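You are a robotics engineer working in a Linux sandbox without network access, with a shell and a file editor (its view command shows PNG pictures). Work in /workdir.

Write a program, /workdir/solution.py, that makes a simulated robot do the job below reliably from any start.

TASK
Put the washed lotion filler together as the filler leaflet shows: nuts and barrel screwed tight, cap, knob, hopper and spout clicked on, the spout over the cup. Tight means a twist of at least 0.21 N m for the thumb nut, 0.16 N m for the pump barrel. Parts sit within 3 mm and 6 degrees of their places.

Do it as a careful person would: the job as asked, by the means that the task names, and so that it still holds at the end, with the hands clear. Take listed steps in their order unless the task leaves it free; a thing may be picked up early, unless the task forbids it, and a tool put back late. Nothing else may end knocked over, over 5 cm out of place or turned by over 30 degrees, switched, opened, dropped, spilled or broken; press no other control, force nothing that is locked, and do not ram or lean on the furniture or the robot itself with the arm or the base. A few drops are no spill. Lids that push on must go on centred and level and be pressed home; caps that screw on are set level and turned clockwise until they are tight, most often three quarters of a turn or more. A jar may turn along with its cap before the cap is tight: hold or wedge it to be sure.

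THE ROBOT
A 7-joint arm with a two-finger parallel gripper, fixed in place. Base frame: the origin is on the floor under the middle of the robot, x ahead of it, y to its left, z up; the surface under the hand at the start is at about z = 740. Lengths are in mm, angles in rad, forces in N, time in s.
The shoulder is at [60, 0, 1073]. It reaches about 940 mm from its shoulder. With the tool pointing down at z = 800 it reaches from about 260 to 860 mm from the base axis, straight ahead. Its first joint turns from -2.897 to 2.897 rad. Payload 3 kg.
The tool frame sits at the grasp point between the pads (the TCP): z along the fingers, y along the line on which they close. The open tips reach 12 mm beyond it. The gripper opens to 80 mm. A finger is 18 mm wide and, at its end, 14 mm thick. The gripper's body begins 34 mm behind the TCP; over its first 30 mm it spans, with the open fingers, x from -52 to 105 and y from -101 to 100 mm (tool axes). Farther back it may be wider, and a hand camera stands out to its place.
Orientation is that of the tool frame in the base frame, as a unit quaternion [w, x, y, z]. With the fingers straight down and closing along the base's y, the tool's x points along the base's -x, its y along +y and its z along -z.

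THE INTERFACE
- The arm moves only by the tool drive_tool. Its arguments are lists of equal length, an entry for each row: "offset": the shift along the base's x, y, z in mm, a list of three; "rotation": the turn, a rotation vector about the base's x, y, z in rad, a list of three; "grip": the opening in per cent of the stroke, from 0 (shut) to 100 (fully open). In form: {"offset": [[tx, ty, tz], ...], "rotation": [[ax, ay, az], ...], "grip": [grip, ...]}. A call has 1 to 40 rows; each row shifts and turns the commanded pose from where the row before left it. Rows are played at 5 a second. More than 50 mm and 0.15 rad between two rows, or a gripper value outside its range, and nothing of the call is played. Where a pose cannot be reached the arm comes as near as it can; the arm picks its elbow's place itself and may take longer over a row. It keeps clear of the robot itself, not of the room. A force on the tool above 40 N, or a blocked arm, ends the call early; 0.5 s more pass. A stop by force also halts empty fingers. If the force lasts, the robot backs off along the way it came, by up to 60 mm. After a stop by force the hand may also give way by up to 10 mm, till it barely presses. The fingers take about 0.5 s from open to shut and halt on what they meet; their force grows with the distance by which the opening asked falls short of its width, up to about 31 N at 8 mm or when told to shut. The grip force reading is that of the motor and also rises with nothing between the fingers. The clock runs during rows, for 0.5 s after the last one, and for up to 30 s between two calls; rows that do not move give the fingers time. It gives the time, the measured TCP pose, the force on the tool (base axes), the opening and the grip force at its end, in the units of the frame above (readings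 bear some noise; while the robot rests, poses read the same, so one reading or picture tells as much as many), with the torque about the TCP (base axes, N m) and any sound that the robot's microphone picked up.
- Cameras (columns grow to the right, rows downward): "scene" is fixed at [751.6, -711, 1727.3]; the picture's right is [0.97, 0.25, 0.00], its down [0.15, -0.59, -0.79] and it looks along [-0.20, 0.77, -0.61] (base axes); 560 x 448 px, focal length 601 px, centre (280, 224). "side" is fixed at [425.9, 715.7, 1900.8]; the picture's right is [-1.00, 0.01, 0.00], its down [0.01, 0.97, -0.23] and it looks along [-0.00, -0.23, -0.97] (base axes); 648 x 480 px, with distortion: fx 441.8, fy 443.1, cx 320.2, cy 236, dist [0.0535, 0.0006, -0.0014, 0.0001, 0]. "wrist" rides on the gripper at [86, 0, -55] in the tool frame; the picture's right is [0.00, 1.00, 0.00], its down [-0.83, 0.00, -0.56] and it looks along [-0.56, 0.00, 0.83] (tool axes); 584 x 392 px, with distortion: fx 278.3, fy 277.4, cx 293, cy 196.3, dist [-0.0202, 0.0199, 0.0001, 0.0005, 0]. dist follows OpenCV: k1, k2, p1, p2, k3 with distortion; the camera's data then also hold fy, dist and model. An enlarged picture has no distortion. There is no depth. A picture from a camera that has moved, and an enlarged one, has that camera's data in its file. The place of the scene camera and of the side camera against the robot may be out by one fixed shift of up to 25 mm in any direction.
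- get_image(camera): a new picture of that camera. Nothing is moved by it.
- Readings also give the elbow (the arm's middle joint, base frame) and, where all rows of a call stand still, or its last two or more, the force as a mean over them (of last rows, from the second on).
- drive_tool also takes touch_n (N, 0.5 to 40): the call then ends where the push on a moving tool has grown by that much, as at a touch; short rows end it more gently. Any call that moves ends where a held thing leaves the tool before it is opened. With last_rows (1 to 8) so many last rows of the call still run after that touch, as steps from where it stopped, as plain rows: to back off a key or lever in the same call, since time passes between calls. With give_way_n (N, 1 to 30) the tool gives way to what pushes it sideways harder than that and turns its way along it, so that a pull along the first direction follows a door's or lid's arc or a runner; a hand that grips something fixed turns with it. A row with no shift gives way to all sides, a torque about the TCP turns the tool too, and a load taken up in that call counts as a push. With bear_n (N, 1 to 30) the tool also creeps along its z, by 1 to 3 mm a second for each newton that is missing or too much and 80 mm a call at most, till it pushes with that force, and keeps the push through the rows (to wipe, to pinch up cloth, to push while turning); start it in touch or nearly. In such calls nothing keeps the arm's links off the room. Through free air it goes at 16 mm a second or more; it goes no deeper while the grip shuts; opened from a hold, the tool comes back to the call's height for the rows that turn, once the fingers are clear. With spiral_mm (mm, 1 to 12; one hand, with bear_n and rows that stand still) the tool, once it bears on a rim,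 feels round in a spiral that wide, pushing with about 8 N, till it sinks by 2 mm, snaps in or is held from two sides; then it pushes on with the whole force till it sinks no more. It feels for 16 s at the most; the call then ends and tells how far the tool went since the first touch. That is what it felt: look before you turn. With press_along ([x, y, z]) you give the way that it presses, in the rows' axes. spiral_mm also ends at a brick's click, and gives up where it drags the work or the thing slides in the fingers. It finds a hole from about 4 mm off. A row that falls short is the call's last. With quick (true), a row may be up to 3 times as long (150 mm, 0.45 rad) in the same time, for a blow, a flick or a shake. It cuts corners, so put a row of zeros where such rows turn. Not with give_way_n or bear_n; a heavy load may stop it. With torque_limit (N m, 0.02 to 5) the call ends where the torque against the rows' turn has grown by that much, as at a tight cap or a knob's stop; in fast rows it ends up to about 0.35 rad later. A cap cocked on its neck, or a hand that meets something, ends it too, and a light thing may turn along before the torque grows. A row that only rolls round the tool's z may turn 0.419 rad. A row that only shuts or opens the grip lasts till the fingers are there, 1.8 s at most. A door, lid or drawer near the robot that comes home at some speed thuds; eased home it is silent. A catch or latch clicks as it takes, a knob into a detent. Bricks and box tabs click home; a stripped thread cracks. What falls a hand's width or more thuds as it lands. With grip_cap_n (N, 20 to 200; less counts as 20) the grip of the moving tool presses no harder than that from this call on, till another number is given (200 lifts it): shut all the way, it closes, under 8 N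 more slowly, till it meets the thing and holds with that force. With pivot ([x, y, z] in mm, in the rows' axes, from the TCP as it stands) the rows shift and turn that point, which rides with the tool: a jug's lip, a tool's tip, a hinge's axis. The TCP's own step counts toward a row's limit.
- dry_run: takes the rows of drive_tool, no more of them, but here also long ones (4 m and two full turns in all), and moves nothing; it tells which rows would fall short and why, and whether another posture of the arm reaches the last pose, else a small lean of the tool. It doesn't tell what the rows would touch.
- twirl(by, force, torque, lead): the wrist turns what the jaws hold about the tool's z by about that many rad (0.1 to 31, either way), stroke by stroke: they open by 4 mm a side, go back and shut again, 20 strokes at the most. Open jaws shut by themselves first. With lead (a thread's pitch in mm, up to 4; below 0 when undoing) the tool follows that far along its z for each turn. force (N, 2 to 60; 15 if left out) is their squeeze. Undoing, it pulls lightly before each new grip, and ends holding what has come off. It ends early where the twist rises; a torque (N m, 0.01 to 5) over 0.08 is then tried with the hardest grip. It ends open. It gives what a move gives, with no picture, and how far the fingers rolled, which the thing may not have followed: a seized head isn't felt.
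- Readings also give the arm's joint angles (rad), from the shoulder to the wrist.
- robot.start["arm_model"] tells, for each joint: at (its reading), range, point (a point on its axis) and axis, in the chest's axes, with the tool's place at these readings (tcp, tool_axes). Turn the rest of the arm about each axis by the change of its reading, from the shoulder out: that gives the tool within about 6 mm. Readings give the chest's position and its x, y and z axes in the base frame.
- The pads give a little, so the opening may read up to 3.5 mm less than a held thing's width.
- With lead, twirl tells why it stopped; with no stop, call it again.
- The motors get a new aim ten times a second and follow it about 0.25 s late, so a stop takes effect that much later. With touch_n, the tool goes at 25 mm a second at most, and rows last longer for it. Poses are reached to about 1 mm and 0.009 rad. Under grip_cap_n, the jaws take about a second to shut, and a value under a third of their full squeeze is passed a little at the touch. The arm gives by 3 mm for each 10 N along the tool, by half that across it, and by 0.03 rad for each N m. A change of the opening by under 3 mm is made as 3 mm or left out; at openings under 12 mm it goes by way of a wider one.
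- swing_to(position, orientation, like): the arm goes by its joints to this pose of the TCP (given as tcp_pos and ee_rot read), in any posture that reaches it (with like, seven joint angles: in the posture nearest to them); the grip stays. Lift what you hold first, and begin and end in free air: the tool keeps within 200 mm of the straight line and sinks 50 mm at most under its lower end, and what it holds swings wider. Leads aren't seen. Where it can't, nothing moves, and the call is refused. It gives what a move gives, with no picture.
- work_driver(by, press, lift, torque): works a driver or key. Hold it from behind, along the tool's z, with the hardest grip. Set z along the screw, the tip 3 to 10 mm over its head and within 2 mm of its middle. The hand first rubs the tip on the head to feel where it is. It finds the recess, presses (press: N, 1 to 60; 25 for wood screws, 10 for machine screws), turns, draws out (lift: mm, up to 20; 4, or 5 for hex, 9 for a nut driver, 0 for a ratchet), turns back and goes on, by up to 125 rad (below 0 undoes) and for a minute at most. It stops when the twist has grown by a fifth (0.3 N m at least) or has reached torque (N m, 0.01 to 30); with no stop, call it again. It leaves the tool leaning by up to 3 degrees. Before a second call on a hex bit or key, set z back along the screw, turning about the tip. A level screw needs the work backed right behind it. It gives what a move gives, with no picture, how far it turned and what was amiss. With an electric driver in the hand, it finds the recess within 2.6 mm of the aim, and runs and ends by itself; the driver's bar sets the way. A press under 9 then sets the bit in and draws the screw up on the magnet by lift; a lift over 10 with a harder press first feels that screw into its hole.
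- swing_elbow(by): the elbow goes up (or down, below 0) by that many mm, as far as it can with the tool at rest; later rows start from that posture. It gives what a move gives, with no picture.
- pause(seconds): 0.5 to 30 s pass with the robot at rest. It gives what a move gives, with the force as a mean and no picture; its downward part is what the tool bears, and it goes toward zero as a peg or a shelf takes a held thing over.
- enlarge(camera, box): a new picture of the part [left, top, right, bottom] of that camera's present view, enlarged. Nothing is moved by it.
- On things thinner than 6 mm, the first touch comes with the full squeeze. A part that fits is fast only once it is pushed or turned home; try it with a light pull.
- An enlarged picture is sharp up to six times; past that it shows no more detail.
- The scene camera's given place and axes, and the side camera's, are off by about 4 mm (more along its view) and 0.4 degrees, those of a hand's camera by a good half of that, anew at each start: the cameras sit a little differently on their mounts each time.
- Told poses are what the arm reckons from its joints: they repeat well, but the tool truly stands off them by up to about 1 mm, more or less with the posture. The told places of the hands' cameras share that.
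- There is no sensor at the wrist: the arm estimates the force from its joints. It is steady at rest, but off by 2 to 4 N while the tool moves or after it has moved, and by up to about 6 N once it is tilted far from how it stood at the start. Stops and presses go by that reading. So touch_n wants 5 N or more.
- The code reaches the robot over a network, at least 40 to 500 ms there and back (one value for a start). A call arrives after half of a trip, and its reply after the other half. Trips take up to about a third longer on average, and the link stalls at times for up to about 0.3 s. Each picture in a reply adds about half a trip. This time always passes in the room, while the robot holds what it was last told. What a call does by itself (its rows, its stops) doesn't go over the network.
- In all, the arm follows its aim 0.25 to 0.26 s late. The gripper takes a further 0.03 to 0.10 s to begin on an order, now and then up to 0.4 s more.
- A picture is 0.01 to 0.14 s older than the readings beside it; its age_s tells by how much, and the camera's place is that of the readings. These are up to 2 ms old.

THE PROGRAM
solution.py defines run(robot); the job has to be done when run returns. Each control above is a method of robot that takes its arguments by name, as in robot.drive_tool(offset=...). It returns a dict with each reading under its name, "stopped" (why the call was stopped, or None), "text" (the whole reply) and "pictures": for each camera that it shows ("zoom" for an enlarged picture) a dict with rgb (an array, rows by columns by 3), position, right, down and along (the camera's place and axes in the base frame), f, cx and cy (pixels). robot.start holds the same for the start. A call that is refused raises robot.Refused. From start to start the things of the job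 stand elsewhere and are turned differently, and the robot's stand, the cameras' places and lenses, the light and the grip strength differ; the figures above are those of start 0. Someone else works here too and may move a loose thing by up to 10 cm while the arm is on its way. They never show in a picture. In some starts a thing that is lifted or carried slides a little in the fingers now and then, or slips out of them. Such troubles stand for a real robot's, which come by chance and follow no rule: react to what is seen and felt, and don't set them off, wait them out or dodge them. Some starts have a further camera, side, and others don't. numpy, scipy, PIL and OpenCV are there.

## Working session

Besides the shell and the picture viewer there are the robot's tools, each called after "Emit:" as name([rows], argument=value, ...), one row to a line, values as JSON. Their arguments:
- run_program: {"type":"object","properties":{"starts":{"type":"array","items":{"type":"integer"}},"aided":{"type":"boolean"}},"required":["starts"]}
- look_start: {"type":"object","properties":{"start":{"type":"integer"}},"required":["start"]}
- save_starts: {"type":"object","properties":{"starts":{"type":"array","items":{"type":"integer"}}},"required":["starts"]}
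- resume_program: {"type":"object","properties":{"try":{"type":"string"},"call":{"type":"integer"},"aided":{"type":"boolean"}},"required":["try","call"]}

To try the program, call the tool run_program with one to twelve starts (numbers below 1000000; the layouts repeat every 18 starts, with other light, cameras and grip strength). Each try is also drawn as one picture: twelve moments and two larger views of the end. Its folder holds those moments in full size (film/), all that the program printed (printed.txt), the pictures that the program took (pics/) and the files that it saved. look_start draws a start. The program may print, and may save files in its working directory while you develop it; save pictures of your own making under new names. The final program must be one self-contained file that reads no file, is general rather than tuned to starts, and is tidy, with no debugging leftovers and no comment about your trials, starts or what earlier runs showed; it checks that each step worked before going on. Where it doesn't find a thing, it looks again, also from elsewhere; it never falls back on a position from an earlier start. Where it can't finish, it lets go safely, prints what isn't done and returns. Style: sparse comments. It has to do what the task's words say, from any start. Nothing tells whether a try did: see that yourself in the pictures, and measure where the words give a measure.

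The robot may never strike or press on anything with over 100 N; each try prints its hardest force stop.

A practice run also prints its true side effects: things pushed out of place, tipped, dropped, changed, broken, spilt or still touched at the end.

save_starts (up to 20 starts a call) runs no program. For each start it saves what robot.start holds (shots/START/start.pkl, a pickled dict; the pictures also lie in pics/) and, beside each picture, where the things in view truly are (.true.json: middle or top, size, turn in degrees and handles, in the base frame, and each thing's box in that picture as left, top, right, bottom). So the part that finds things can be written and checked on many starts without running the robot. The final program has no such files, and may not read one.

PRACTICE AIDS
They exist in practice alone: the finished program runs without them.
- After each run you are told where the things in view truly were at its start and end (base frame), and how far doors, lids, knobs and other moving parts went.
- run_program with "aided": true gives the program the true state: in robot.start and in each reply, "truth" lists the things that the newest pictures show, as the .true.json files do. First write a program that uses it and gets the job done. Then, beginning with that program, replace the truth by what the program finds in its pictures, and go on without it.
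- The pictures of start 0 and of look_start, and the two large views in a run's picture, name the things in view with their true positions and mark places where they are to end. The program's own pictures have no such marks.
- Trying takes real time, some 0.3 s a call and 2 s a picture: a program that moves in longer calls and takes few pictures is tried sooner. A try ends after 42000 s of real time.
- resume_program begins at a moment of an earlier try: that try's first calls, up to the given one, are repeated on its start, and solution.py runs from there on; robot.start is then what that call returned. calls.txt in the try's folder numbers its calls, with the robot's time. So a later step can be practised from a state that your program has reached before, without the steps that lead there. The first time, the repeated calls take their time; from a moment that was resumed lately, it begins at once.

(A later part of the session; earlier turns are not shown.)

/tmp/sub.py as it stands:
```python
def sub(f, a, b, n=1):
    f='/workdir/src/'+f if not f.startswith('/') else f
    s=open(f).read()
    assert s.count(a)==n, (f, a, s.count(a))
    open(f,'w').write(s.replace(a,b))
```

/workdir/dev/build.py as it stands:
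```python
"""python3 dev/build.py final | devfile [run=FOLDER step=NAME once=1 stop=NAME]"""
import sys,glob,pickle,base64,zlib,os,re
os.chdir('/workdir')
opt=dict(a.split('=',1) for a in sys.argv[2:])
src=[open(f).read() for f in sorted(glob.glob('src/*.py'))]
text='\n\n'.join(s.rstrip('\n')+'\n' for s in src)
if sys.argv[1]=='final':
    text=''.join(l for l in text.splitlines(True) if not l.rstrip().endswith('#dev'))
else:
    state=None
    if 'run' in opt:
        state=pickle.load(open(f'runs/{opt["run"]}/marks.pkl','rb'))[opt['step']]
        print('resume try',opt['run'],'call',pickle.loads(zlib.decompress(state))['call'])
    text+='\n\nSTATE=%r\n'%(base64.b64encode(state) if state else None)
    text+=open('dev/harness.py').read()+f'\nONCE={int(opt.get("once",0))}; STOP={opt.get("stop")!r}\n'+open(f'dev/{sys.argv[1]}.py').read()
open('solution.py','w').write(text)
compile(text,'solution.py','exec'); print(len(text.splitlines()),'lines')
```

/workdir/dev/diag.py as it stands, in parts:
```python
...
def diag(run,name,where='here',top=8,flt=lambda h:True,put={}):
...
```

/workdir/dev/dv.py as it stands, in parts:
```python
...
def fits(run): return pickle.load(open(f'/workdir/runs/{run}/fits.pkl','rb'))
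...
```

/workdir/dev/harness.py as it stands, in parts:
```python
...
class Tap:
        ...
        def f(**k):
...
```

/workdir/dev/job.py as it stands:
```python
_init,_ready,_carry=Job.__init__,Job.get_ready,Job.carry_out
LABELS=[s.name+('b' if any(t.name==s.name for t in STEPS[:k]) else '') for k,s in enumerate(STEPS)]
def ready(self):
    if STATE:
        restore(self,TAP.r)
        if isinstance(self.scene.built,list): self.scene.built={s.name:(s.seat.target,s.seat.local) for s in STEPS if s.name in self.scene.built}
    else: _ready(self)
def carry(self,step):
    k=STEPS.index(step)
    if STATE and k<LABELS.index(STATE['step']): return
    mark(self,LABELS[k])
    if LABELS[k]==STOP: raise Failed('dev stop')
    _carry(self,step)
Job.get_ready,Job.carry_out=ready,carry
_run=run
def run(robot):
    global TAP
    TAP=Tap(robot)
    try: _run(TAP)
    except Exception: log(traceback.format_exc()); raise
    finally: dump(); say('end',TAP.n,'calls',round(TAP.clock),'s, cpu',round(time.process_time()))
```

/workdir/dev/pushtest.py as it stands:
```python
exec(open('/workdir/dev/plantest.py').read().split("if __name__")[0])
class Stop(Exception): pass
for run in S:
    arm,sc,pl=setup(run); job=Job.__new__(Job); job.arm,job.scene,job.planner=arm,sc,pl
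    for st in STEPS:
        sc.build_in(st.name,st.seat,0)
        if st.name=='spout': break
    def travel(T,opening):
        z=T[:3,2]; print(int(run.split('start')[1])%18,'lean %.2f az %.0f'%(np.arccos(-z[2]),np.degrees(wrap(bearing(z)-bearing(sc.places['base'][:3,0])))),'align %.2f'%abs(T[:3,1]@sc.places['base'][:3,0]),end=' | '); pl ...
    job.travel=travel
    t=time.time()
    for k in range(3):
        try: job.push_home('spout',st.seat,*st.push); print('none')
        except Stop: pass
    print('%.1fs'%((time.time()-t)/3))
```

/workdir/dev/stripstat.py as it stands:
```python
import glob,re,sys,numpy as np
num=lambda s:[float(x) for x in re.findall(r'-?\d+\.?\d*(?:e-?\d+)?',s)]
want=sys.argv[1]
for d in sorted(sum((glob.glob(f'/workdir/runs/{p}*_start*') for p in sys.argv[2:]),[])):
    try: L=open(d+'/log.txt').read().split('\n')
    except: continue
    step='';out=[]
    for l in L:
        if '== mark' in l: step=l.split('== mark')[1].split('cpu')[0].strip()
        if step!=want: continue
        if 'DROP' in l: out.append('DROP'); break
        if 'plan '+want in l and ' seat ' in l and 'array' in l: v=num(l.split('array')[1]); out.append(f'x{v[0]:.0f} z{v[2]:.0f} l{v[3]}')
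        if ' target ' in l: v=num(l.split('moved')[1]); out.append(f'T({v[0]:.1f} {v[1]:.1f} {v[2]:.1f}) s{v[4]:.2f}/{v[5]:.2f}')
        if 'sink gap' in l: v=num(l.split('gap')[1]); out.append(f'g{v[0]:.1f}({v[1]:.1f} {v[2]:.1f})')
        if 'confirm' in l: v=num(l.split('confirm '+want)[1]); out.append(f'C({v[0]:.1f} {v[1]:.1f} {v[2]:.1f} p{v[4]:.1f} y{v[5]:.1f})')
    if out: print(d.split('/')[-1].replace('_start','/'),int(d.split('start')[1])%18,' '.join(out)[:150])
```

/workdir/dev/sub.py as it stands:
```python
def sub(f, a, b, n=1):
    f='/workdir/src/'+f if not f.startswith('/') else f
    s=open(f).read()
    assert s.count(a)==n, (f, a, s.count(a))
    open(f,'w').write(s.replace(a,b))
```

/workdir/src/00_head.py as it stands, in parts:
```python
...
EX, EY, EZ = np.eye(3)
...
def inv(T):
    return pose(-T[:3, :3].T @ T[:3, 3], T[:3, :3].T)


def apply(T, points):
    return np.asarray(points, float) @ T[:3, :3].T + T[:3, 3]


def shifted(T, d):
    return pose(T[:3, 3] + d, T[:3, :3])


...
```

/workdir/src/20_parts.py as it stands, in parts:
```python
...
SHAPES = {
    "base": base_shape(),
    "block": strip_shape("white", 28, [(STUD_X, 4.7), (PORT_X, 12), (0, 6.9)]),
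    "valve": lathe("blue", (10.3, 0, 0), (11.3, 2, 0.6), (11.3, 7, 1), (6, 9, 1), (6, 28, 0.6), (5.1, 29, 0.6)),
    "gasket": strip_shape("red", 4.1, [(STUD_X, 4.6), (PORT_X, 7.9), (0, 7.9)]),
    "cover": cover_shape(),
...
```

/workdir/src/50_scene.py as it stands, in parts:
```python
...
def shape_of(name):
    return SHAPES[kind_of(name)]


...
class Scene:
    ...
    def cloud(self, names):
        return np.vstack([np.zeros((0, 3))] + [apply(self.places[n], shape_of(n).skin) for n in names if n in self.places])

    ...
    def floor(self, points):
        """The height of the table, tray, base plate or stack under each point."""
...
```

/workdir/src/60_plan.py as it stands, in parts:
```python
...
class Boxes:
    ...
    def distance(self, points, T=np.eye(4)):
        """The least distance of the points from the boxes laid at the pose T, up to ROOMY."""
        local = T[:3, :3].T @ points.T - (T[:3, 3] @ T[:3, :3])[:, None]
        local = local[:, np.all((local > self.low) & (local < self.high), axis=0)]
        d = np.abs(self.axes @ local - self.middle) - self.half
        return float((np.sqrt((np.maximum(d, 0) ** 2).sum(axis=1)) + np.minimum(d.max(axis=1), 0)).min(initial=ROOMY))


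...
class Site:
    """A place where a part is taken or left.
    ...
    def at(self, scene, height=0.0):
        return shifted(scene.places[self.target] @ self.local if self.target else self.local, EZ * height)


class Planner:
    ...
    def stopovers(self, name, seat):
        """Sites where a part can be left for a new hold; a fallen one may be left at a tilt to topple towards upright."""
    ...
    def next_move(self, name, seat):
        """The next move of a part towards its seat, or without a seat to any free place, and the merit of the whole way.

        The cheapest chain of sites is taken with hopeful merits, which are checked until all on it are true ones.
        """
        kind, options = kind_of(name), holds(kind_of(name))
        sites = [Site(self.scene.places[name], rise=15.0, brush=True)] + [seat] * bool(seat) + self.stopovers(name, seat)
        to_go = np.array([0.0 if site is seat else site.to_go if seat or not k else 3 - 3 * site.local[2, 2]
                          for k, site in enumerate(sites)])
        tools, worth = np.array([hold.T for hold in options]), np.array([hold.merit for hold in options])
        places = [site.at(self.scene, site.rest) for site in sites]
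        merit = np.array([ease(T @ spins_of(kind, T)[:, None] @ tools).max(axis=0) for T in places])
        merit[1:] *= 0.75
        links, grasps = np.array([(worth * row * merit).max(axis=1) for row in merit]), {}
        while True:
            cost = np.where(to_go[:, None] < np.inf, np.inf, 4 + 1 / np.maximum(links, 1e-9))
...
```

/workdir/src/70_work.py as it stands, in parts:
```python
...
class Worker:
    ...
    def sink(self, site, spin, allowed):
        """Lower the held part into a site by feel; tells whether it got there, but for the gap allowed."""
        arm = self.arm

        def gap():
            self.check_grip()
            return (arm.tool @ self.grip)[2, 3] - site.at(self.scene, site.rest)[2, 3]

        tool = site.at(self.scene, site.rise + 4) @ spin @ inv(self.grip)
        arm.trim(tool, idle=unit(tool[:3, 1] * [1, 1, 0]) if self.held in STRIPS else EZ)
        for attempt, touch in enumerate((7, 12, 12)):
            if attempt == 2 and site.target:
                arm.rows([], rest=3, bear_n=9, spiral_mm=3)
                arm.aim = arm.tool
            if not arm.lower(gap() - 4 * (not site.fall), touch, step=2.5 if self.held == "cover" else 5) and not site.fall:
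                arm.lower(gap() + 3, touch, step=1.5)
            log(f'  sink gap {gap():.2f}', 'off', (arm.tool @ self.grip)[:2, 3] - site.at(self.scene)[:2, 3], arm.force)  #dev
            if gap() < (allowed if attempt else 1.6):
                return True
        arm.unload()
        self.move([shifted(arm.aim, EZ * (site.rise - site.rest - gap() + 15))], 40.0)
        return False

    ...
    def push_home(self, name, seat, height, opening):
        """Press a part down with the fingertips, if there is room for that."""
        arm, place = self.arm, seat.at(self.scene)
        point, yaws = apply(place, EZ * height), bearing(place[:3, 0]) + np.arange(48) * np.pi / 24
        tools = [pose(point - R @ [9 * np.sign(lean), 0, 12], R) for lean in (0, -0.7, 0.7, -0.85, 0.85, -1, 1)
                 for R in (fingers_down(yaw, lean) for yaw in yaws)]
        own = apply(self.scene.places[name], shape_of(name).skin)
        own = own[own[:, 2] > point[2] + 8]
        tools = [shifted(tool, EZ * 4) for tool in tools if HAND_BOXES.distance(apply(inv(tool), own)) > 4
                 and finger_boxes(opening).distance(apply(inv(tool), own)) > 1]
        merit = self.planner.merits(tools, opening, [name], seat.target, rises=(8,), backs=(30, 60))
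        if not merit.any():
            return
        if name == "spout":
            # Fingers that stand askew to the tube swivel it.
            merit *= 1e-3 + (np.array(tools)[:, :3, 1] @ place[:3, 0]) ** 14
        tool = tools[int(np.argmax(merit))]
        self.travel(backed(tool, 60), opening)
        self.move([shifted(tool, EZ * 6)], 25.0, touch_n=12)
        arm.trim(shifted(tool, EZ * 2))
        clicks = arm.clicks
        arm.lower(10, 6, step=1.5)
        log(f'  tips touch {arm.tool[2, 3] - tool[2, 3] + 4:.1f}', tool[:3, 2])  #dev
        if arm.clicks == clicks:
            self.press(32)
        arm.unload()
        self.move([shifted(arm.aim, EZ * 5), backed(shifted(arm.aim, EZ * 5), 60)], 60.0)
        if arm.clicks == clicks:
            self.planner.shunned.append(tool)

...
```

```bash
cd /workdir && grep -n "!!\|plan spout\|sight spout\|replan" runs/049_start142/log.txt | tail -34 | cut -c1-210; echo; awk '/mark spout/,/mark hopper/' runs/049_start141/log.txt | grep -v "trim\|in hand" | grep "!!\|plan \|>\|confirm" | cut -c1-240 | grep -v "as much as was asked"
```

```text
394:[604 1674s] plan spout merit 0.01 via None [508.2  110.8  757.04] z[86.6 50.  -0. ] yaw120.0 (array([ 7.96,  0.8 , 19.01]), 1.57, [12.0, 12.0], [0.01, 0.08])
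396:[608 1688s]   sight spout [654.29 129.49 751.18] z[50.7  85.85  7.65] yaw-162.5 moved [ 0.74  0.11 -0.77] score 0.90 seen 1.00
397:[610 1692s]   sight spout [654.19 129.56 751.07] z[50.7  85.84  7.81] yaw-161.9 moved [-0.1   0.07 -0.11] score 0.90 seen 0.94
410:[631 1732s] plan spout merit 0.06 via None [ 39.3  600.16 757.07] z[86.6 50.  -0. ] yaw120.0 (array([ 5.97,  0.6 , 19.  ]), 1.57, [12.0, 12.0], [0.87, 0.08])
412:[633 1737s]   sight spout [508.09 110.38 756.44] z[86.33 50.46  0.  ] yaw120.3 moved [-0.2  -0.33  0.57] score 0.94 seen 1.00
413:[635 1741s]   sight spout [508.1  110.4  756.34] z[86.36 50.43  0.  ] yaw120.3 moved [ 0.    0.02 -0.1 ] score 0.91 seen 0.94
425:[654 1780s] plan spout merit 0.06 via None [ 39.3  600.16 757.07] z[86.6 50.  -0. ] yaw120.0 (array([ 5.97,  0.6 , 19.  ]), 1.57, [12.0, 12.0], [0.86, 0.08])
427:[656 1785s]   sight spout [ 39.4  600.85 756.27] z[86.4  50.36  0.  ] yaw120.2 moved [0.56 0.26 0.07] score 0.92 seen 1.00
428:[658 1789s]   sight spout [ 39.19 600.87 756.43] z[86.43 50.31  0.  ] yaw120.2 moved [-0.21  0.03  0.16] score 0.90 seen 0.94
437:[673 1817s] plan spout merit 0.06 via None [ 39.3  600.16 757.07] z[86.6 50.  -0. ] yaw120.0 (array([ 5.97,  0.6 , 19.  ]), 1.57, [12.0, 12.0], [0.86, 0.08])
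439:[675 1822s]   sight spout [ 35.86 605.75 756.36] z[86.82 49.61  0.  ] yaw119.7 moved [-2.91  5.06  0.19] score 0.93 seen 1.00
440:[677 1826s]   sight spout [ 35.87 605.75 756.16] z[86.83 49.6   0.  ] yaw119.7 moved [ 0.01  0.   -0.2 ] score 0.91 seen 0.94
450:[693 1856s] plan spout merit 0.06 via None [ 39.3  600.16 757.07] z[86.6 50.  -0. ] yaw120.0 (array([ 5.97,  0.6 , 19.  ]), 1.57, [12.0, 12.0], [0.86, 0.08])
452:[695 1861s]   sight spout [ 38.93 599.65 756.42] z[86.55 50.09  0.  ] yaw120.1 moved [-0.15 -0.01 -0.18] score 0.93 seen 1.00
453:[697 1864s]   sight spout [ 38.82 599.68 756.52] z[86.57 50.06  0.  ] yaw120.0 moved [-0.11  0.04  0.1 ] score 0.91 seen 0.94
463:[712 1893s] plan spout merit 0.06 via None [ 39.3  600.16 757.07] z[86.6 50.  -0. ] yaw120.0 (array([ 5.97,  0.6 , 19.  ]), 1.57, [12.0, 12.0], [0.86, 0.08])
465:[714 1898s]   sight spout [ 39.72 600.48 756.26] z[86.22 50.66  0.  ] yaw120.4 moved [ 0.12  0.07 -0.25] score 0.93 seen 1.00
466:[716 1902s]   sight spout [ 39.57 600.56 756.32] z[86.26 50.59  0.  ] yaw120.4 moved [-0.15  0.08  0.06] score 0.91 seen 0.94
475:[730 1928s] plan spout merit 0.06 via None [ 39.3  600.16 757.07] z[86.6 50.  -0. ] yaw120.0 (array([ 5.97,  0.6 , 19.  ]), 1.57, [12.0, 12.0], [0.86, 0.08])
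477:[732 1931s]   sight spout [ 39.51 600.33 756.16] z[86.27 50.57  0.  ] yaw120.4 moved [0.3  0.19 0.06] score 0.93 seen 1.00
478:[734 1935s]   sight spout [ 39.35 600.39 756.2 ] z[86.3  50.52  0.  ] yaw120.3 moved [-0.16  0.06  0.04] score 0.91 seen 0.94
488:[748 1961s] plan spout merit 0.06 via None [ 39.3  600.16 757.07] z[86.6 50.  -0. ] yaw120.0 (array([ 5.97,  0.6 , 19.  ]), 1.57, [12.0, 12.0], [0.86, 0.08])
490:[750 1964s]   sight spout [ 39.06 600.1  756.16] z[86.49 50.19  0.  ] yaw120.1 moved [-0.2   0.23 -0.03] score 0.92 seen 1.00
491:[752 1968s]   sight spout [ 39.12 599.97 756.16] z[86.5  50.17  0.  ] yaw120.1 moved [ 0.06 -0.12  0.01] score 0.90 seen 0.94
501:[767 1995s] plan spout merit 0.06 via None [ 39.3  600.16 757.07] z[86.6 50.  -0. ] yaw120.0 (array([ 5.97,  0.6 , 19.  ]), 1.57, [12.0, 12.0], [0.86, 0.08])
503:[769 1998s]   sight spout [ 37.04 603.98 756.16] z[86.09 50.87  0.  ] yaw120.6 moved [-1.91  3.5   0.14] score 0.92 seen 1.00
504:[771 2002s]   sight spout [ 36.97 603.91 756.48] z[86.12 50.83  0.  ] yaw120.6 moved [-0.08 -0.07  0.31] score 0.89 seen 0.94
516:[787 2031s] !! spout: the spout cannot be brought to its seat
541:[825 2127s] plan spout merit 0.08 seat (array([ 4.36,  0.44, 23.09]), 0.82, [12.0, 12.0], [0.08])
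543:[828 2137s]   sight spout [ 38.63 600.23 756.3 ] z[86.83 49.61  0.  ] yaw119.7 moved [ 0.16 -0.31 -0.32] score 0.86 seen 0.94
544:[830 2141s]   sight spout [ 38.6  600.28 756.33] z[86.81 49.63  0.  ] yaw119.8 moved [-0.03  0.06  0.03] score 0.85 seen 0.89

[597 1538s] plan spout merit 0.01 via None [393.63 401.4  756.96] z[100.  -0.  -0.] yaw90.0 (array([-5.97,  0.6 , 19.  ]), 1.57, [12.0, 12.0], [0.86, 0.03, 0.09, 0.06])
[625 1614s] plan spout merit 0.01 via cover [417.96  25.12 795.06] z[  0.   0. 100.] yaw-28.2 (array([-5.32,  0.53, 21.72]), 1.1, [12.0, 12.0], [0.03, 0.09, 0.06])
[647 1664s]    > drive_tool {'touch_n': 15} | ft_force: [-2.5, 1.5, 1.5] opening: 23.2 out of reach, approached as far as the arm can: row 6 (row 6: joint 4 at its end (1 is at the shoulder); short by 6.0 mm and 0.0 rad)
[647 1664s] !! spout: the arm stopped on its way: out of reach
[682 1722s]   base 0.82 -> 0.84 [ 0.29 -0.2  -0.19] 0.25
[692 1775s] plan spout merit 0.01 via None [472.49 379.93 756.95] z[-50.  -86.6  -0. ] yaw-30.0 (array([-5.97,  0.6 , 19.  ]), 1.57, [12.0, 12.0], [0.79, 0.01, 0.1, 0.05])
[710 1819s] plan spout merit 0.01 via None [564.94 339.3  756.95] z[-100.    0.   -0.] yaw-90.0 (array([-5.97,  0.6 , 19.  ]), 1.57, [12.0, 12.0], [0.88, 0.01, 0.1, 0.05])
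[727 1858s] plan spout merit 0.01 via cover [416.89  23.72 795.08] z[  0.   0. 100.] yaw-28.2 (array([-5.32,  0.53, 21.72]), 1.1, [12.0, 12.0], [0.01, 0.1, 0.05])
[747 1906s]    > drive_tool {'touch_n': 15} | ft_force: [-1.8, -0.1, 1.1] opening: 23.2 out of reach, approached as far as the arm can: row 7 (row 7: joint 4 at its end (1 is at the shoulder); short by 6.0 mm and 0.0 rad)
[747 1906s] !! spout: the arm stopped on its way: out of reach
[781 1963s]   base 0.84 -> 0.87 [ 0.53 -0.09 -0.01] 0.21
[791 2011s] plan spout merit 0.01 via cover [416.91  23.38 794.73] z[  0.   0. 100.] yaw-88.2 (array([-7.67,  0.77, 21.14]), 1.3, [12.0, 4.5], [0.01, 0.05, 0.11, 0.05])
[815 2065s] plan spout merit 0.02 via cover [417.11  24.14 794.87] z[  0.   0. 100.] yaw-148.2 (array([ -0. , -50. ,  59.1]), 0.0, [12.0, 12.0], [0.05, 0.1, 0.05])
[845 2139s] plan spout merit 0.03 seat (array([  0.  , -49.03,  59.26]), 0.33, [12.0, 12.0], [0.03])
[873 2198s]   confirm spout [ 0.11 -0.58 -0.15] [ 2.64  0.14 -0.21] score 0.95 seen 1.00
[885 2229s]    > drive_tool {} | ft_force: [0.9, 1.9, 9.3] mean force: [0.89, 1.83, 9.35] opening: 12.4 heard: snap
[889 2234s]   confirm spout [-1.43  0.9  -1.12] [-0.55 -0.24 -1.43] score 0.90 seen 0.85
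```

```bash
cd /workdir && export OMP_NUM_THREADS=1 && python3 - <<'E'
exec(open('/workdir/dev/diag.py').read())
run='049_start142'; F=[f for f in fits(run) if f[1]=='spout' and f[0]=='fit']
T=[f[2] for f in F if f[3][-1][0]==697][0]
for dz in (0,-0.6,0.9):
    diag(run,'spout',put={'spout':shifted(T,EZ*dz)},flt=lambda h:0.6<np.arccos(-h.T[2,2])<1.0 and h.width==24,top=6)
E
awk -F'[][ ]+' '$2>=686 && $2<=700' runs/049_start142/log.txt | cut -c1-200
```

```text
049_start142 spout here [ 38.82 599.68 756.52] z[86.57 50.06  0.  ] yaw120.0 10
    p[ 5.  0. 22.] w24 tz[-0.5  -0.29 -0.81] ease 0.72 reach 0.85 st 608 arm 25 low 23 hand (rails 17) fing (rails 14.2) floor 4.2
    p[ 6.  1. 24.] w24 tz[-0.5  -0.29 -0.81] ease 0.72 reach 0.85 st 608 arm 25 low 25 hand (rails 18) fing (rails 15.3) floor 9.0
    p[ 4.  0. 23.] w24 tz[-0.59 -0.34 -0.73] ease 0.66 reach 0.70 st 627 arm 25 low 13 hand (rails 10) fing (rails 11.8) floor 2.9
    p[ 6.  1. 24.] w24 tz[-0.59 -0.34 -0.73] ease 0.66 reach 0.69 st 627 arm 25 low 15 hand (rails 10) fing (rails 13.1) floor 7.3
    p[ 5.  1. 25.] w24 tz[-0.65 -0.38 -0.66] ease 0.62 reach 0.55 st 642 arm 25 low 7 hand (rails 7) fing (rails 11.2) floor 6.3
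    p[ 4.  0. 24.] w24 tz[-0.65 -0.38 -0.66] ease 0.62 reach 0.56 st 641 arm 25 low 6 hand (rails 7) fing (rails 10.0) floor 2.3
049_start142 spout here [ 38.82 599.68 755.92] z[86.57 50.06  0.  ] yaw120.0 10
    p[ 6.  1. 24.] w24 tz[-0.5  -0.29 -0.81] ease 0.72 reach 0.85 st 608 arm 25 low 24 hand (rails 18) fing (rails 15.0) floor 7.2
    p[ 6.  1. 24.] w24 tz[-0.59 -0.34 -0.73] ease 0.66 reach 0.69 st 627 arm 25 low 14 hand (rails 10) fing (rails 12.5) floor 5.5
    p[ 5.  0. 22.] w24 tz[-0.5  -0.29 -0.81] ease 0.72 reach 0.85 st 608 arm 25 low 22 hand (rails 17) fing (rails 13.7) floor 2.4
    p[ 5.  1. 25.] w24 tz[-0.65 -0.38 -0.66] ease 0.62 reach 0.55 st 642 arm 25 low 7 hand (rails 7) fing (rails 10.7) floor 4.5
    p[ 4.  0. 23.] w24 tz[-0.59 -0.34 -0.73] ease 0.66 reach 0.70 st 627 arm 25 low 13 hand (rails 10) fing (rails 11.3) floor 1.1
    p[ 4.  0. 24.] w24 tz[-0.65 -0.38 -0.66] ease 0.62 reach 0.56 st 641 arm 25 low 5 hand (rails 7) fing (rails 9.5) floor 0.5
049_start142 spout here [ 38.82 599.68 757.42] z[86.57 50.06  0.  ] yaw120.0 11
    p[ 5.  0. 22.] w24 tz[-0.5  -0.29 -0.81] ease 0.72 reach 0.85 st 608 arm 25 low 24 hand (rails 18) fing (rails 15.0) floor 6.9
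    p[ 6.  1. 24.] w24 tz[-0.5  -0.29 -0.81] ease 0.72 reach 0.85 st 608 arm 25 low 26 hand (rails 19) fing (rails 15.7) floor 11.7
    p[ 4.  0. 23.] w24 tz[-0.59 -0.34 -0.73] ease 0.66 reach 0.70 st 626 arm 25 low 14 hand (rails 10) fing (rails 12.6) floor 5.6
    p[ 6.  1. 24.] w24 tz[-0.59 -0.34 -0.73] ease 0.66 reach 0.69 st 627 arm 25 low 16 hand (rails 11) fing (rails 13.9) floor 10.0
    p[ 5.  1. 25.] w24 tz[-0.65 -0.38 -0.66] ease 0.62 reach 0.55 st 642 arm 25 low 8 hand (rails 7) fing (rails 12.0) floor 9.0
    p[ 4.  0. 24.] w24 tz[-0.65 -0.38 -0.66] ease 0.62 reach 0.56 st 641 arm 25 low 7 hand (rails 7) fing (rails 10.8) floor 5.0
[686 1842s]   trim [ 0.05 -0.17  0.  ] [ 0.77 -1.07  0.  ]
[688 1845s]   sink gap -1.09 off [-0.22 -0.4 ] [-0.1 -3.6  6.4]
[692 1854s] travel [  50.73  557.7  1080.  ] tops [ 859. 1080.] miss [1.07 0.63] astray 3
[693 1856s] plan spout merit 0.06 via None [ 39.3  600.16 757.07] z[86.6 50.  -0. ] yaw120.0 (array([ 5.97,  0.6 , 19.  ]), 1.57, [12.0, 12.0], [0.86, 0.08])
[694 1861s] travel [ 55.61 609.37 837.57] tops [1058.  838.] miss [0.96 1.09] astray 41
[695 1861s]   sight spout [ 38.93 599.65 756.42] z[86.55 50.09  0.  ] yaw120.1 moved [-0.15 -0.01 -0.18] score 0.93 seen 1.00
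[697 1864s]   sight spout [ 38.82 599.68 756.52] z[86.57 50.06  0.  ] yaw120.0 moved [-0.11  0.04  0.1 ] score 0.91 seen 0.94
[698 1867s]   trim [ 0.18 -0.42  0.  ] [-1.54  2.26 -0.  ]
[700 1871s]   gripped spout 23.0 34.0 off [ 0.21 -0.51  0.13] [-0.72 -1.86  2.69]
```

```bash
cd /workdir && export OMP_NUM_THREADS=1 && python3 - <<'E'
exec(open('/workdir/dev/sub.py').read())
sub('70_work.py','''        for attempt, touch in enumerate((7, 12, 12)):
            if attempt == 2 and site.target:
''','''        for attempt, touch in enumerate((7, 12, 12, 12, 12)):
            before = gap()
            if attempt > 1 and site.target:
''')
sub('70_work.py','''            if gap() < (allowed if attempt else 1.6):
                return True
''','''            if gap() < (allowed if attempt else 1.6):
                return True
            if attempt > 1 and gap() > before - 3:
                break
''')
sub('70_work.py','''        own = apply(self.scene.places[name], shape_of(name).skin)
''','''        own = apply(place, shape_of(name).skin)
''')
sub('70_work.py','''distance(apply(inv(tool), own)) > 1]''','''distance(apply(inv(tool), own)) > 0.7]''')
sub('60_plan.py','''        sites = [Site(self.scene.places[name], rise=15.0, brush=True)] + [seat] * bool(seat) + self.stopovers(name, seat)
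''','''        skin = self.scene.cloud([name])
        here = shifted(self.scene.places[name], EZ * np.clip((self.scene.floor(skin) - skin[:, 2]).max(), 0, 1))
        elsewhere = [site for site in self.stopovers(name, seat)
                     if np.abs(apply(site.at(self.scene), SHAPES[kind].skin) - skin).max() > 10]
        sites = [Site(here, rise=15.0, brush=True)] + [seat] * bool(seat) + elsewhere
''')
E
python3 dev/pushtest.py | cut -c1-70; (python3 dev/plantest.py half=0 > /tmp/p0.txt 2>&1 &  python3 dev/plantest.py half=1 > /tmp/p1.txt 2>&1; wait); cut -c1-260 /tmp/p0.txt /tmp/p1.txt
```

```text
1 lean 1.00 az -97 align 0.99 | 1 lean 1.00 az -97 align 0.99 | 1 lean
9 lean 1.00 az -105 align 0.97 | 9 lean 1.00 az -105 align 0.97 | 9 le
0 lean 0.85 az -113 align 0.92 | 0 lean 0.70 az -113 align 0.92 | 0 le
2 lean 1.00 az -105 align 0.97 | 2 lean 1.00 az -105 align 0.97 | 2 le
3 lean 0.70 az -120 align 0.87 | 3 lean 0.70 az -120 align 0.87 | 3 le
5 lean 0.85 az -113 align 0.92 | 5 lean 0.85 az -105 align 0.97 | 5 le
6 lean 1.00 az -105 align 0.97 | 6 lean 1.00 az -105 align 0.97 | 6 le
8 lean 1.00 az -105 align 0.97 | 8 lean 1.00 az -105 align 0.97 | 8 le
12 lean 1.00 az -105 align 0.97 | 12 lean 1.00 az -105 align 0.97 | 12
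15 lean 1.00 az -105 align 0.97 | 15 lean 1.00 az -105 align 0.97 | 15
13 lean 1.00 az -105 align 0.97 | 13 lean 1.00 az -98 align 0.99 | 13 
17 lean 1.00 az -105 align 0.97 | 17 lean 1.00 az -105 align 0.97 | 17
1 26s gasket 0.25 op7 x45 | barrel 0 | hopper 1.00 park | barrel 0.10 park l1.57 | spout 0.03 park l1.57 | spout 0.03 port l1.1 | spout 0.06 port l0.36 tube49 | spout 0.15 l0.82
0 19s spout 0.04 park l1.57 | spout 0.05 port l0.82 | spout 0.08 port l0.2 tube31 | spout 0.09 l0.82
3 17s block 0.12 op4 | barrel 0.10 park l1.57 | spout 0.04 park l1.57 | spout 0.05 port l0.82 | spout 0.08 port l0.2 tube49 | spout 0.24 l0.72
6 18s barrel 0 | hopper 1.00 park | barrel 0.10 park l1.57 | barrel 0.30 l1.3 | spout 0.05 port l0.95 | spout 0.08 port l0.33 tube31 | spout 0.18 l0.82
12 10s barrel 0.11 l1.3 op7 | spout 0.24 l0.82 | hopper 0.17 l1.1
13 24s barrel 0 | hopper 1.00 park | barrel 0.16 l1.1 | cup 0.27 l0.33 | spout 0.02 park l1.57 | spout 0.02 port l1.1 | spout 0.04 port l0.82 | spout 0.07 l0.33 tube49
9 23s block 0 | DRAG 884 | block 0.03 l0.6 x-18 | DRAG 856 | barrel 0.08 park l1.57 | spout 0.03 park l1.57 | spout 0.04 port l1.1 | spout 0.07 l0.33 tube49
2 17s barrel 0 | piston 1.00 park | barrel 0 | hopper 1.00 park | barrel 0.22 l1.3 | spout 0.05 port l0.82 | spout 0.09 port l0.2 tube49 | spout 0.30 l0.72
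5 11s barrel 0.12 park l1.57 | spout 0.07 park l1.57 tube19 | spout 0.16 l0.82
8 16s barrel 0.25 l1.1 | spout 0.04 park l1.57 tube19 | spout 0.05 port l0.82 | spout 0.08 l0.2 tube49
15 30s barrel 0.09 park l1.57 | spout 0.01 park l1.57 | spout 0.02 port l1.1 | spout 0.03 port l0.33 tube49 | spout 0.06 l0.33 tube49 | (spout 19s)
17 16s barrel 0.11 park l1.85 | spout 0.03 park l1.85 op7 | spout 0.03 port l0.82 | spout 0.06 l0.46 tube49 | hopper 0.11 l0.95
```

```bash
cd /workdir && export OMP_NUM_THREADS=1 && sed -i 's/@ place\[:3, 0\]) \*\* 14/@ place[:3, 0]) ** 26/; s/merit \*= 1e-3 + (np.array(tools)/merit *= 1e-4 + (np.array(tools)/' src/70_work.py && python3 dev/pushtest.py | cut -c1-70; python3 dev/build.py job stop="valve 1"
```

```text
1 lean 1.00 az -97 align 0.99 | 1 lean 1.00 az -97 align 0.99 | 1 lean
9 lean 1.00 az -97 align 0.99 | 9 lean 1.00 az -97 align 0.99 | 9 lean
0 lean 0.85 az -105 align 0.97 | 0 lean 0.85 az -105 align 0.97 | 0 le
2 lean 1.00 az -98 align 0.99 | 2 lean 1.00 az -97 align 0.99 | 2 lean
3 lean 0.70 az -113 align 0.92 | 3 lean 0.70 az -112 align 0.92 | 3 le
5 lean 0.85 az -105 align 0.97 | 5 lean 0.85 az -105 align 0.97 | 5 le
6 lean 1.00 az -98 align 0.99 | 6 lean 1.00 az -98 align 0.99 | 6 lean
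8 lean 1.00 az -98 align 0.99 | 8 lean 1.00 az -98 align 0.99 | 8 lean
12 lean 1.00 az -105 align 0.97 | 12 lean 1.00 az -105 align 0.97 | 12
15 lean 1.00 az -97 align 0.99 | 15 lean 1.00 az -97 align 0.99 | 15 l
13 lean 1.00 az -105 align 0.97 | 13 lean 1.00 az -98 align 0.99 | 13 
17 lean 1.00 az -97 align 0.99 | 17 lean 1.00 az -97 align 0.99 | 17 l
2262 lines
```

Emit:
run_program(starts=[143,145], aided=true)

```text
start 143: the program ran to its end; ended at 115 s after 63 calls; force stops 0; side effects: none; picture: runs/050_start143/film.png
truly, at the start (base frame, mm): filler base middle [306.0, 524.0, 777.0], turned -132.0 degrees; valve block middle [240.0, 812.0, 759.0], turned -57.0 degrees; check valve middle [-28.0, 768.0, 759.0], turned -23.0 degrees; check valve middle [28.0, 716.0, 759.0], turned -57.0 degrees; gasket middle [109.0, 728.0, 755.0], turned -57.0 degrees; port cover middle [174.0, 770.0, 766.0], turned -57.0 degrees; piston middle [538.0, 329.0, 812.0], turned -45.0 degrees; dose collar middle [564.0, 223.0, 753.0], turned -33.0 degrees; drip cup middle [395.0, 316.0, 756.0], turned -45.0 degrees; hopper lid middle [457.0, 371.0, 760.0], turned 127.0 degrees; thumb nut middle [65.0, 659.0, 753.0], turned -57.0 degrees; thumb nut middle [67.0, 606.0, 753.0], turned 31.0 degrees; pump barrel middle [615.0, 372.0, 764.0], turned -143.0 degrees; barrel cap middle [473.0, 238.0, 754.0], turned 24.0 degrees; plunger knob middle [525.0, 186.0, 758.0], turned -45.0 degrees; spout middle [687.0, 283.0, 752.0], turned -144.0 degrees
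truly, at the end (base frame, mm): filler base middle [306.0, 524.0, 777.0], turned -132.0 degrees; valve block middle [336.0, 497.0, 765.0], turned -133.0 degrees; check valve middle [-28.0, 768.0, 759.0], turned -23.0 degrees; check valve middle [28.0, 716.0, 759.0], turned -57.0 degrees; gasket middle [109.0, 728.0, 755.0], turned -57.0 degrees; port cover middle [174.0, 770.0, 766.0], turned -57.0 degrees; piston middle [538.0, 329.0, 812.0], turned -45.0 degrees; dose collar middle [564.0, 223.0, 753.0], turned -33.0 degrees; drip cup middle [395.0, 316.0, 756.0], turned -45.0 degrees; hopper lid middle [457.0, 371.0, 760.0], turned 127.0 degrees; thumb nut middle [65.0, 659.0, 753.0], turned -57.0 degrees; thumb nut middle [67.0, 606.0, 753.0], turned 31.0 degrees; pump barrel middle [615.0, 372.0, 764.0], turned -143.0 degrees; barrel cap middle [473.0, 238.0, 754.0], turned 24.0 degrees; plunger knob middle [525.0, 186.0, 758.0], turned -45.0 degrees; spout middle [687.0, 283.0, 752.0], turned -144.0 degrees
[60] Stopped: dev stop. Not done: valve 1, valve 2, gasket, cover, nut 1, nut 2, barrel, piston, cap, collar, knob, cup, spout, hopper, lid.
end 63 calls 114 s, cpu 20

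start 145: the program ran to its end; ended at 113 s after 62 calls; force stops 0; side effects: none; picture: runs/050_start145/film.png
truly, at the start (base frame, mm): filler base middle [340.0, 535.0, 777.0], turned -162.0 degrees; valve block middle [198.0, 810.0, 759.0], turned -54.0 degrees; check valve middle [-16.0, 746.0, 759.0], turned -96.0 degrees; check valve middle [-8.0, 701.0, 759.0], turned -54.0 degrees; gasket middle [72.0, 718.0, 755.0], turned -54.0 degrees; port cover middle [111.0, 787.0, 766.0], turned 117.0 degrees; piston middle [538.0, 329.0, 812.0], turned -45.0 degrees; dose collar middle [537.0, 243.0, 753.0], turned -168.0 degrees; drip cup middle [401.0, 303.0, 756.0], turned 138.0 degrees; hopper lid middle [448.0, 375.0, 760.0], turned 155.0 degrees; thumb nut middle [32.0, 646.0, 753.0], turned -54.0 degrees; thumb nut middle [87.0, 573.0, 753.0], turned -107.0 degrees; pump barrel middle [571.0, 379.0, 764.0], turned 53.0 degrees; barrel cap middle [460.0, 251.0, 754.0], turned -45.0 degrees; plunger knob middle [603.0, 325.0, 758.0], turned 132.0 degrees; spout middle [643.0, 288.0, 754.0], turned -145.0 degrees
truly, at the end (base frame, mm): filler base middle [340.0, 535.0, 777.0], turned -163.0 degrees; valve block middle [352.0, 497.0, 765.0], turned -163.0 degrees; check valve middle [-16.0, 746.0, 759.0], turned -96.0 degrees; check valve middle [-8.0, 701.0, 759.0], turned -54.0 degrees; gasket middle [72.0, 718.0, 755.0], turned -54.0 degrees; port cover middle [111.0, 787.0, 766.0], turned 117.0 degrees; piston middle [538.0, 329.0, 812.0], turned -45.0 degrees; dose collar middle [537.0, 243.0, 753.0], turned -168.0 degrees; drip cup middle [401.0, 303.0, 756.0], turned 138.0 degrees; hopper lid middle [448.0,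 375.0, 760.0], turned 155.0 degrees; thumb nut middle [32.0, 646.0, 753.0], turned -54.0 degrees; thumb nut middle [87.0, 573.0, 753.0], turned -107.0 degrees; pump barrel middle [571.0, 379.0, 764.0], turned 53.0 degrees; barrel cap middle [460.0, 251.0, 754.0], turned -45.0 degrees; plunger knob middle [603.0, 325.0, 758.0], turned 132.0 degrees; spout middle [643.0, 288.0, 754.0], turned -145.0 degrees
[59] Stopped: dev stop. Not done: valve 1, valve 2, gasket, cover, nut 1, nut 2, barrel, piston, cap, collar, knob, cup, spout, hopper, lid.
end 62 calls 113 s, cpu 18
```

```bash
cd /workdir && python3 dev/stripstat.py block 050; grep " target " runs/050*/log.txt | cut -c1-200; sed -n '/^import random/,$p' dev/drop.py > /tmp/droptail.py; cat dev/job.py /tmp/droptail.py > dev/drop.py; sed -i "s/^SALT=.*/SALT='c'; SHARE={'block':0.6,'gasket':0.7,'cover':0.8,'*':0.0}/" dev/drop.py; python3 dev/build.py drop stop="nut 1"; cat dev/brief.py
```

```text
050/143 17 x-18 z24 l0.33 T(0.5 -0.6 -0.6) s0.78/0.30 g0.3(-0.6 0.2) C(0.2 -0.1 -0.4 p-0.3 y-0.1)
050/145 1 x-18 z24 l0.2 T(0.8 1.1 0.0) s0.83/0.41 g-0.2(0.3 -0.1) C(0.1 0.6 -0.2 p-0.1 y-0.0)
runs/050_start143/log.txt:[50 92s]   target base [   9. -190.   20.] [ 111. -101.   20.] moved [ 0.54 -0.57 -0.6 ] yaw -132.63 score 0.78 seen 0.30
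runs/050_start145/log.txt:[49 89s]   target base [  44. -143.   20.] [ -70. -133.   20.] moved [0.83 1.15 0.01] yaw -162.60 score 0.83 seen 0.41
2292 lines
import sys,re,glob,os
num=lambda s:[float(x) for x in re.findall(r'-?\d+\.?\d*(?:e-?\d+)?',s)]
for pat in sys.argv[1:]:
  for d in sorted(glob.glob(f'/workdir/runs/{pat}*'),key=lambda d:int(d.split('start')[1])):
    st=int(d.split('start')[1]); print('#####',os.path.basename(d),'layout',st%18); step=''; sinks=0; snaps=[]; last=''
    for l in open(d+'/log.txt'):
        l=re.sub(r' +',' ',l.rstrip()).replace('[ ','['); m=re.match(r'\[(\d+) (\d+)s\] ?(.*)',l)
        if not m: print('    ',l[:150]); continue
        n,t=m[1],m[3].strip(); out=None
        if t.startswith('== mark'): step=' '.join(t.split()[2:-2]); continue
        if t.startswith('!!') or t.startswith('SHORT') or t.startswith('doubtful'): out=t
        elif t.startswith('survey') and 'stray 19 missing []' not in t: out=t
        elif t.startswith('calibrated') and num(t)[-1]<0.8: out=t
        elif t.startswith('plan'):
            if ' seat ' not in t or float(t.split('merit ')[1][:4])<0.2: out=re.sub(r'array|\(|\)|z\[.*?\]','',t)
        elif t.startswith('>'):
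            if 'passed its limit' in t: out='FORCE '+re.search(r'limit at \d+ N',t)[0]+' '+t[2:40]
            elif 'heard' in t and 'heard: snap' not in t: out='HEARD '+t.split('heard:')[1][:60]
            elif 'stopped' in t and not re.search('twist at the wrist rose|sank and bears|as much as was asked',t): out=t[2:14]+t[t.index('stopped'):]
        elif t.startswith('sink'):
            if num(t)[0]>=1.6 or num(t)[0]<-2.2: out=t
        elif t.startswith('pressed'):
            v=num(t); snaps.append(f'{step}:{v[3]:.0f}'+('' if 'snap' in t else '(no)'))
        elif t.startswith('in hand'):
            v=num(t.split('[',1)[1])
            if max(map(abs,v[:3]))>1.8 or max(map(abs,v[3:6]))>4 or v[6]<0.7: out=t
        elif t.startswith('sight'):
            v=num(t.split('moved')[1])
            if max(map(abs,v[:3]))>4 or v[3]<0.68: out=t
        elif t.startswith('target'):
            v=num(t.split('moved')[1])
            if max(map(abs,v[:3]))>3 or v[4]<0.65: out=t
        elif t.startswith('confirm'):
            v=num(t.split('[',1)[1])
            if max(map(abs,v[:3]))>2 or abs(v[5])>1.5 or v[6]<0.65: out=t
        elif t.startswith('gripped'):
            v=num(t.split('off')[1])
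            if max(map(abs,v[:3]))>2.7: out=t
        elif t.startswith('twirl'): last=t
        if t.startswith('confirm') and last: snaps.append(f'{step}:{num(last)[0]:.0f}rad'); last=''
        if out: print(f' {n} {step}:',out[:int(os.environ.get('W',170))])
    print('   ',' '.join(snaps),'|',open(d+'/printed.txt').read().strip().split('\n')[-1][:80])
```

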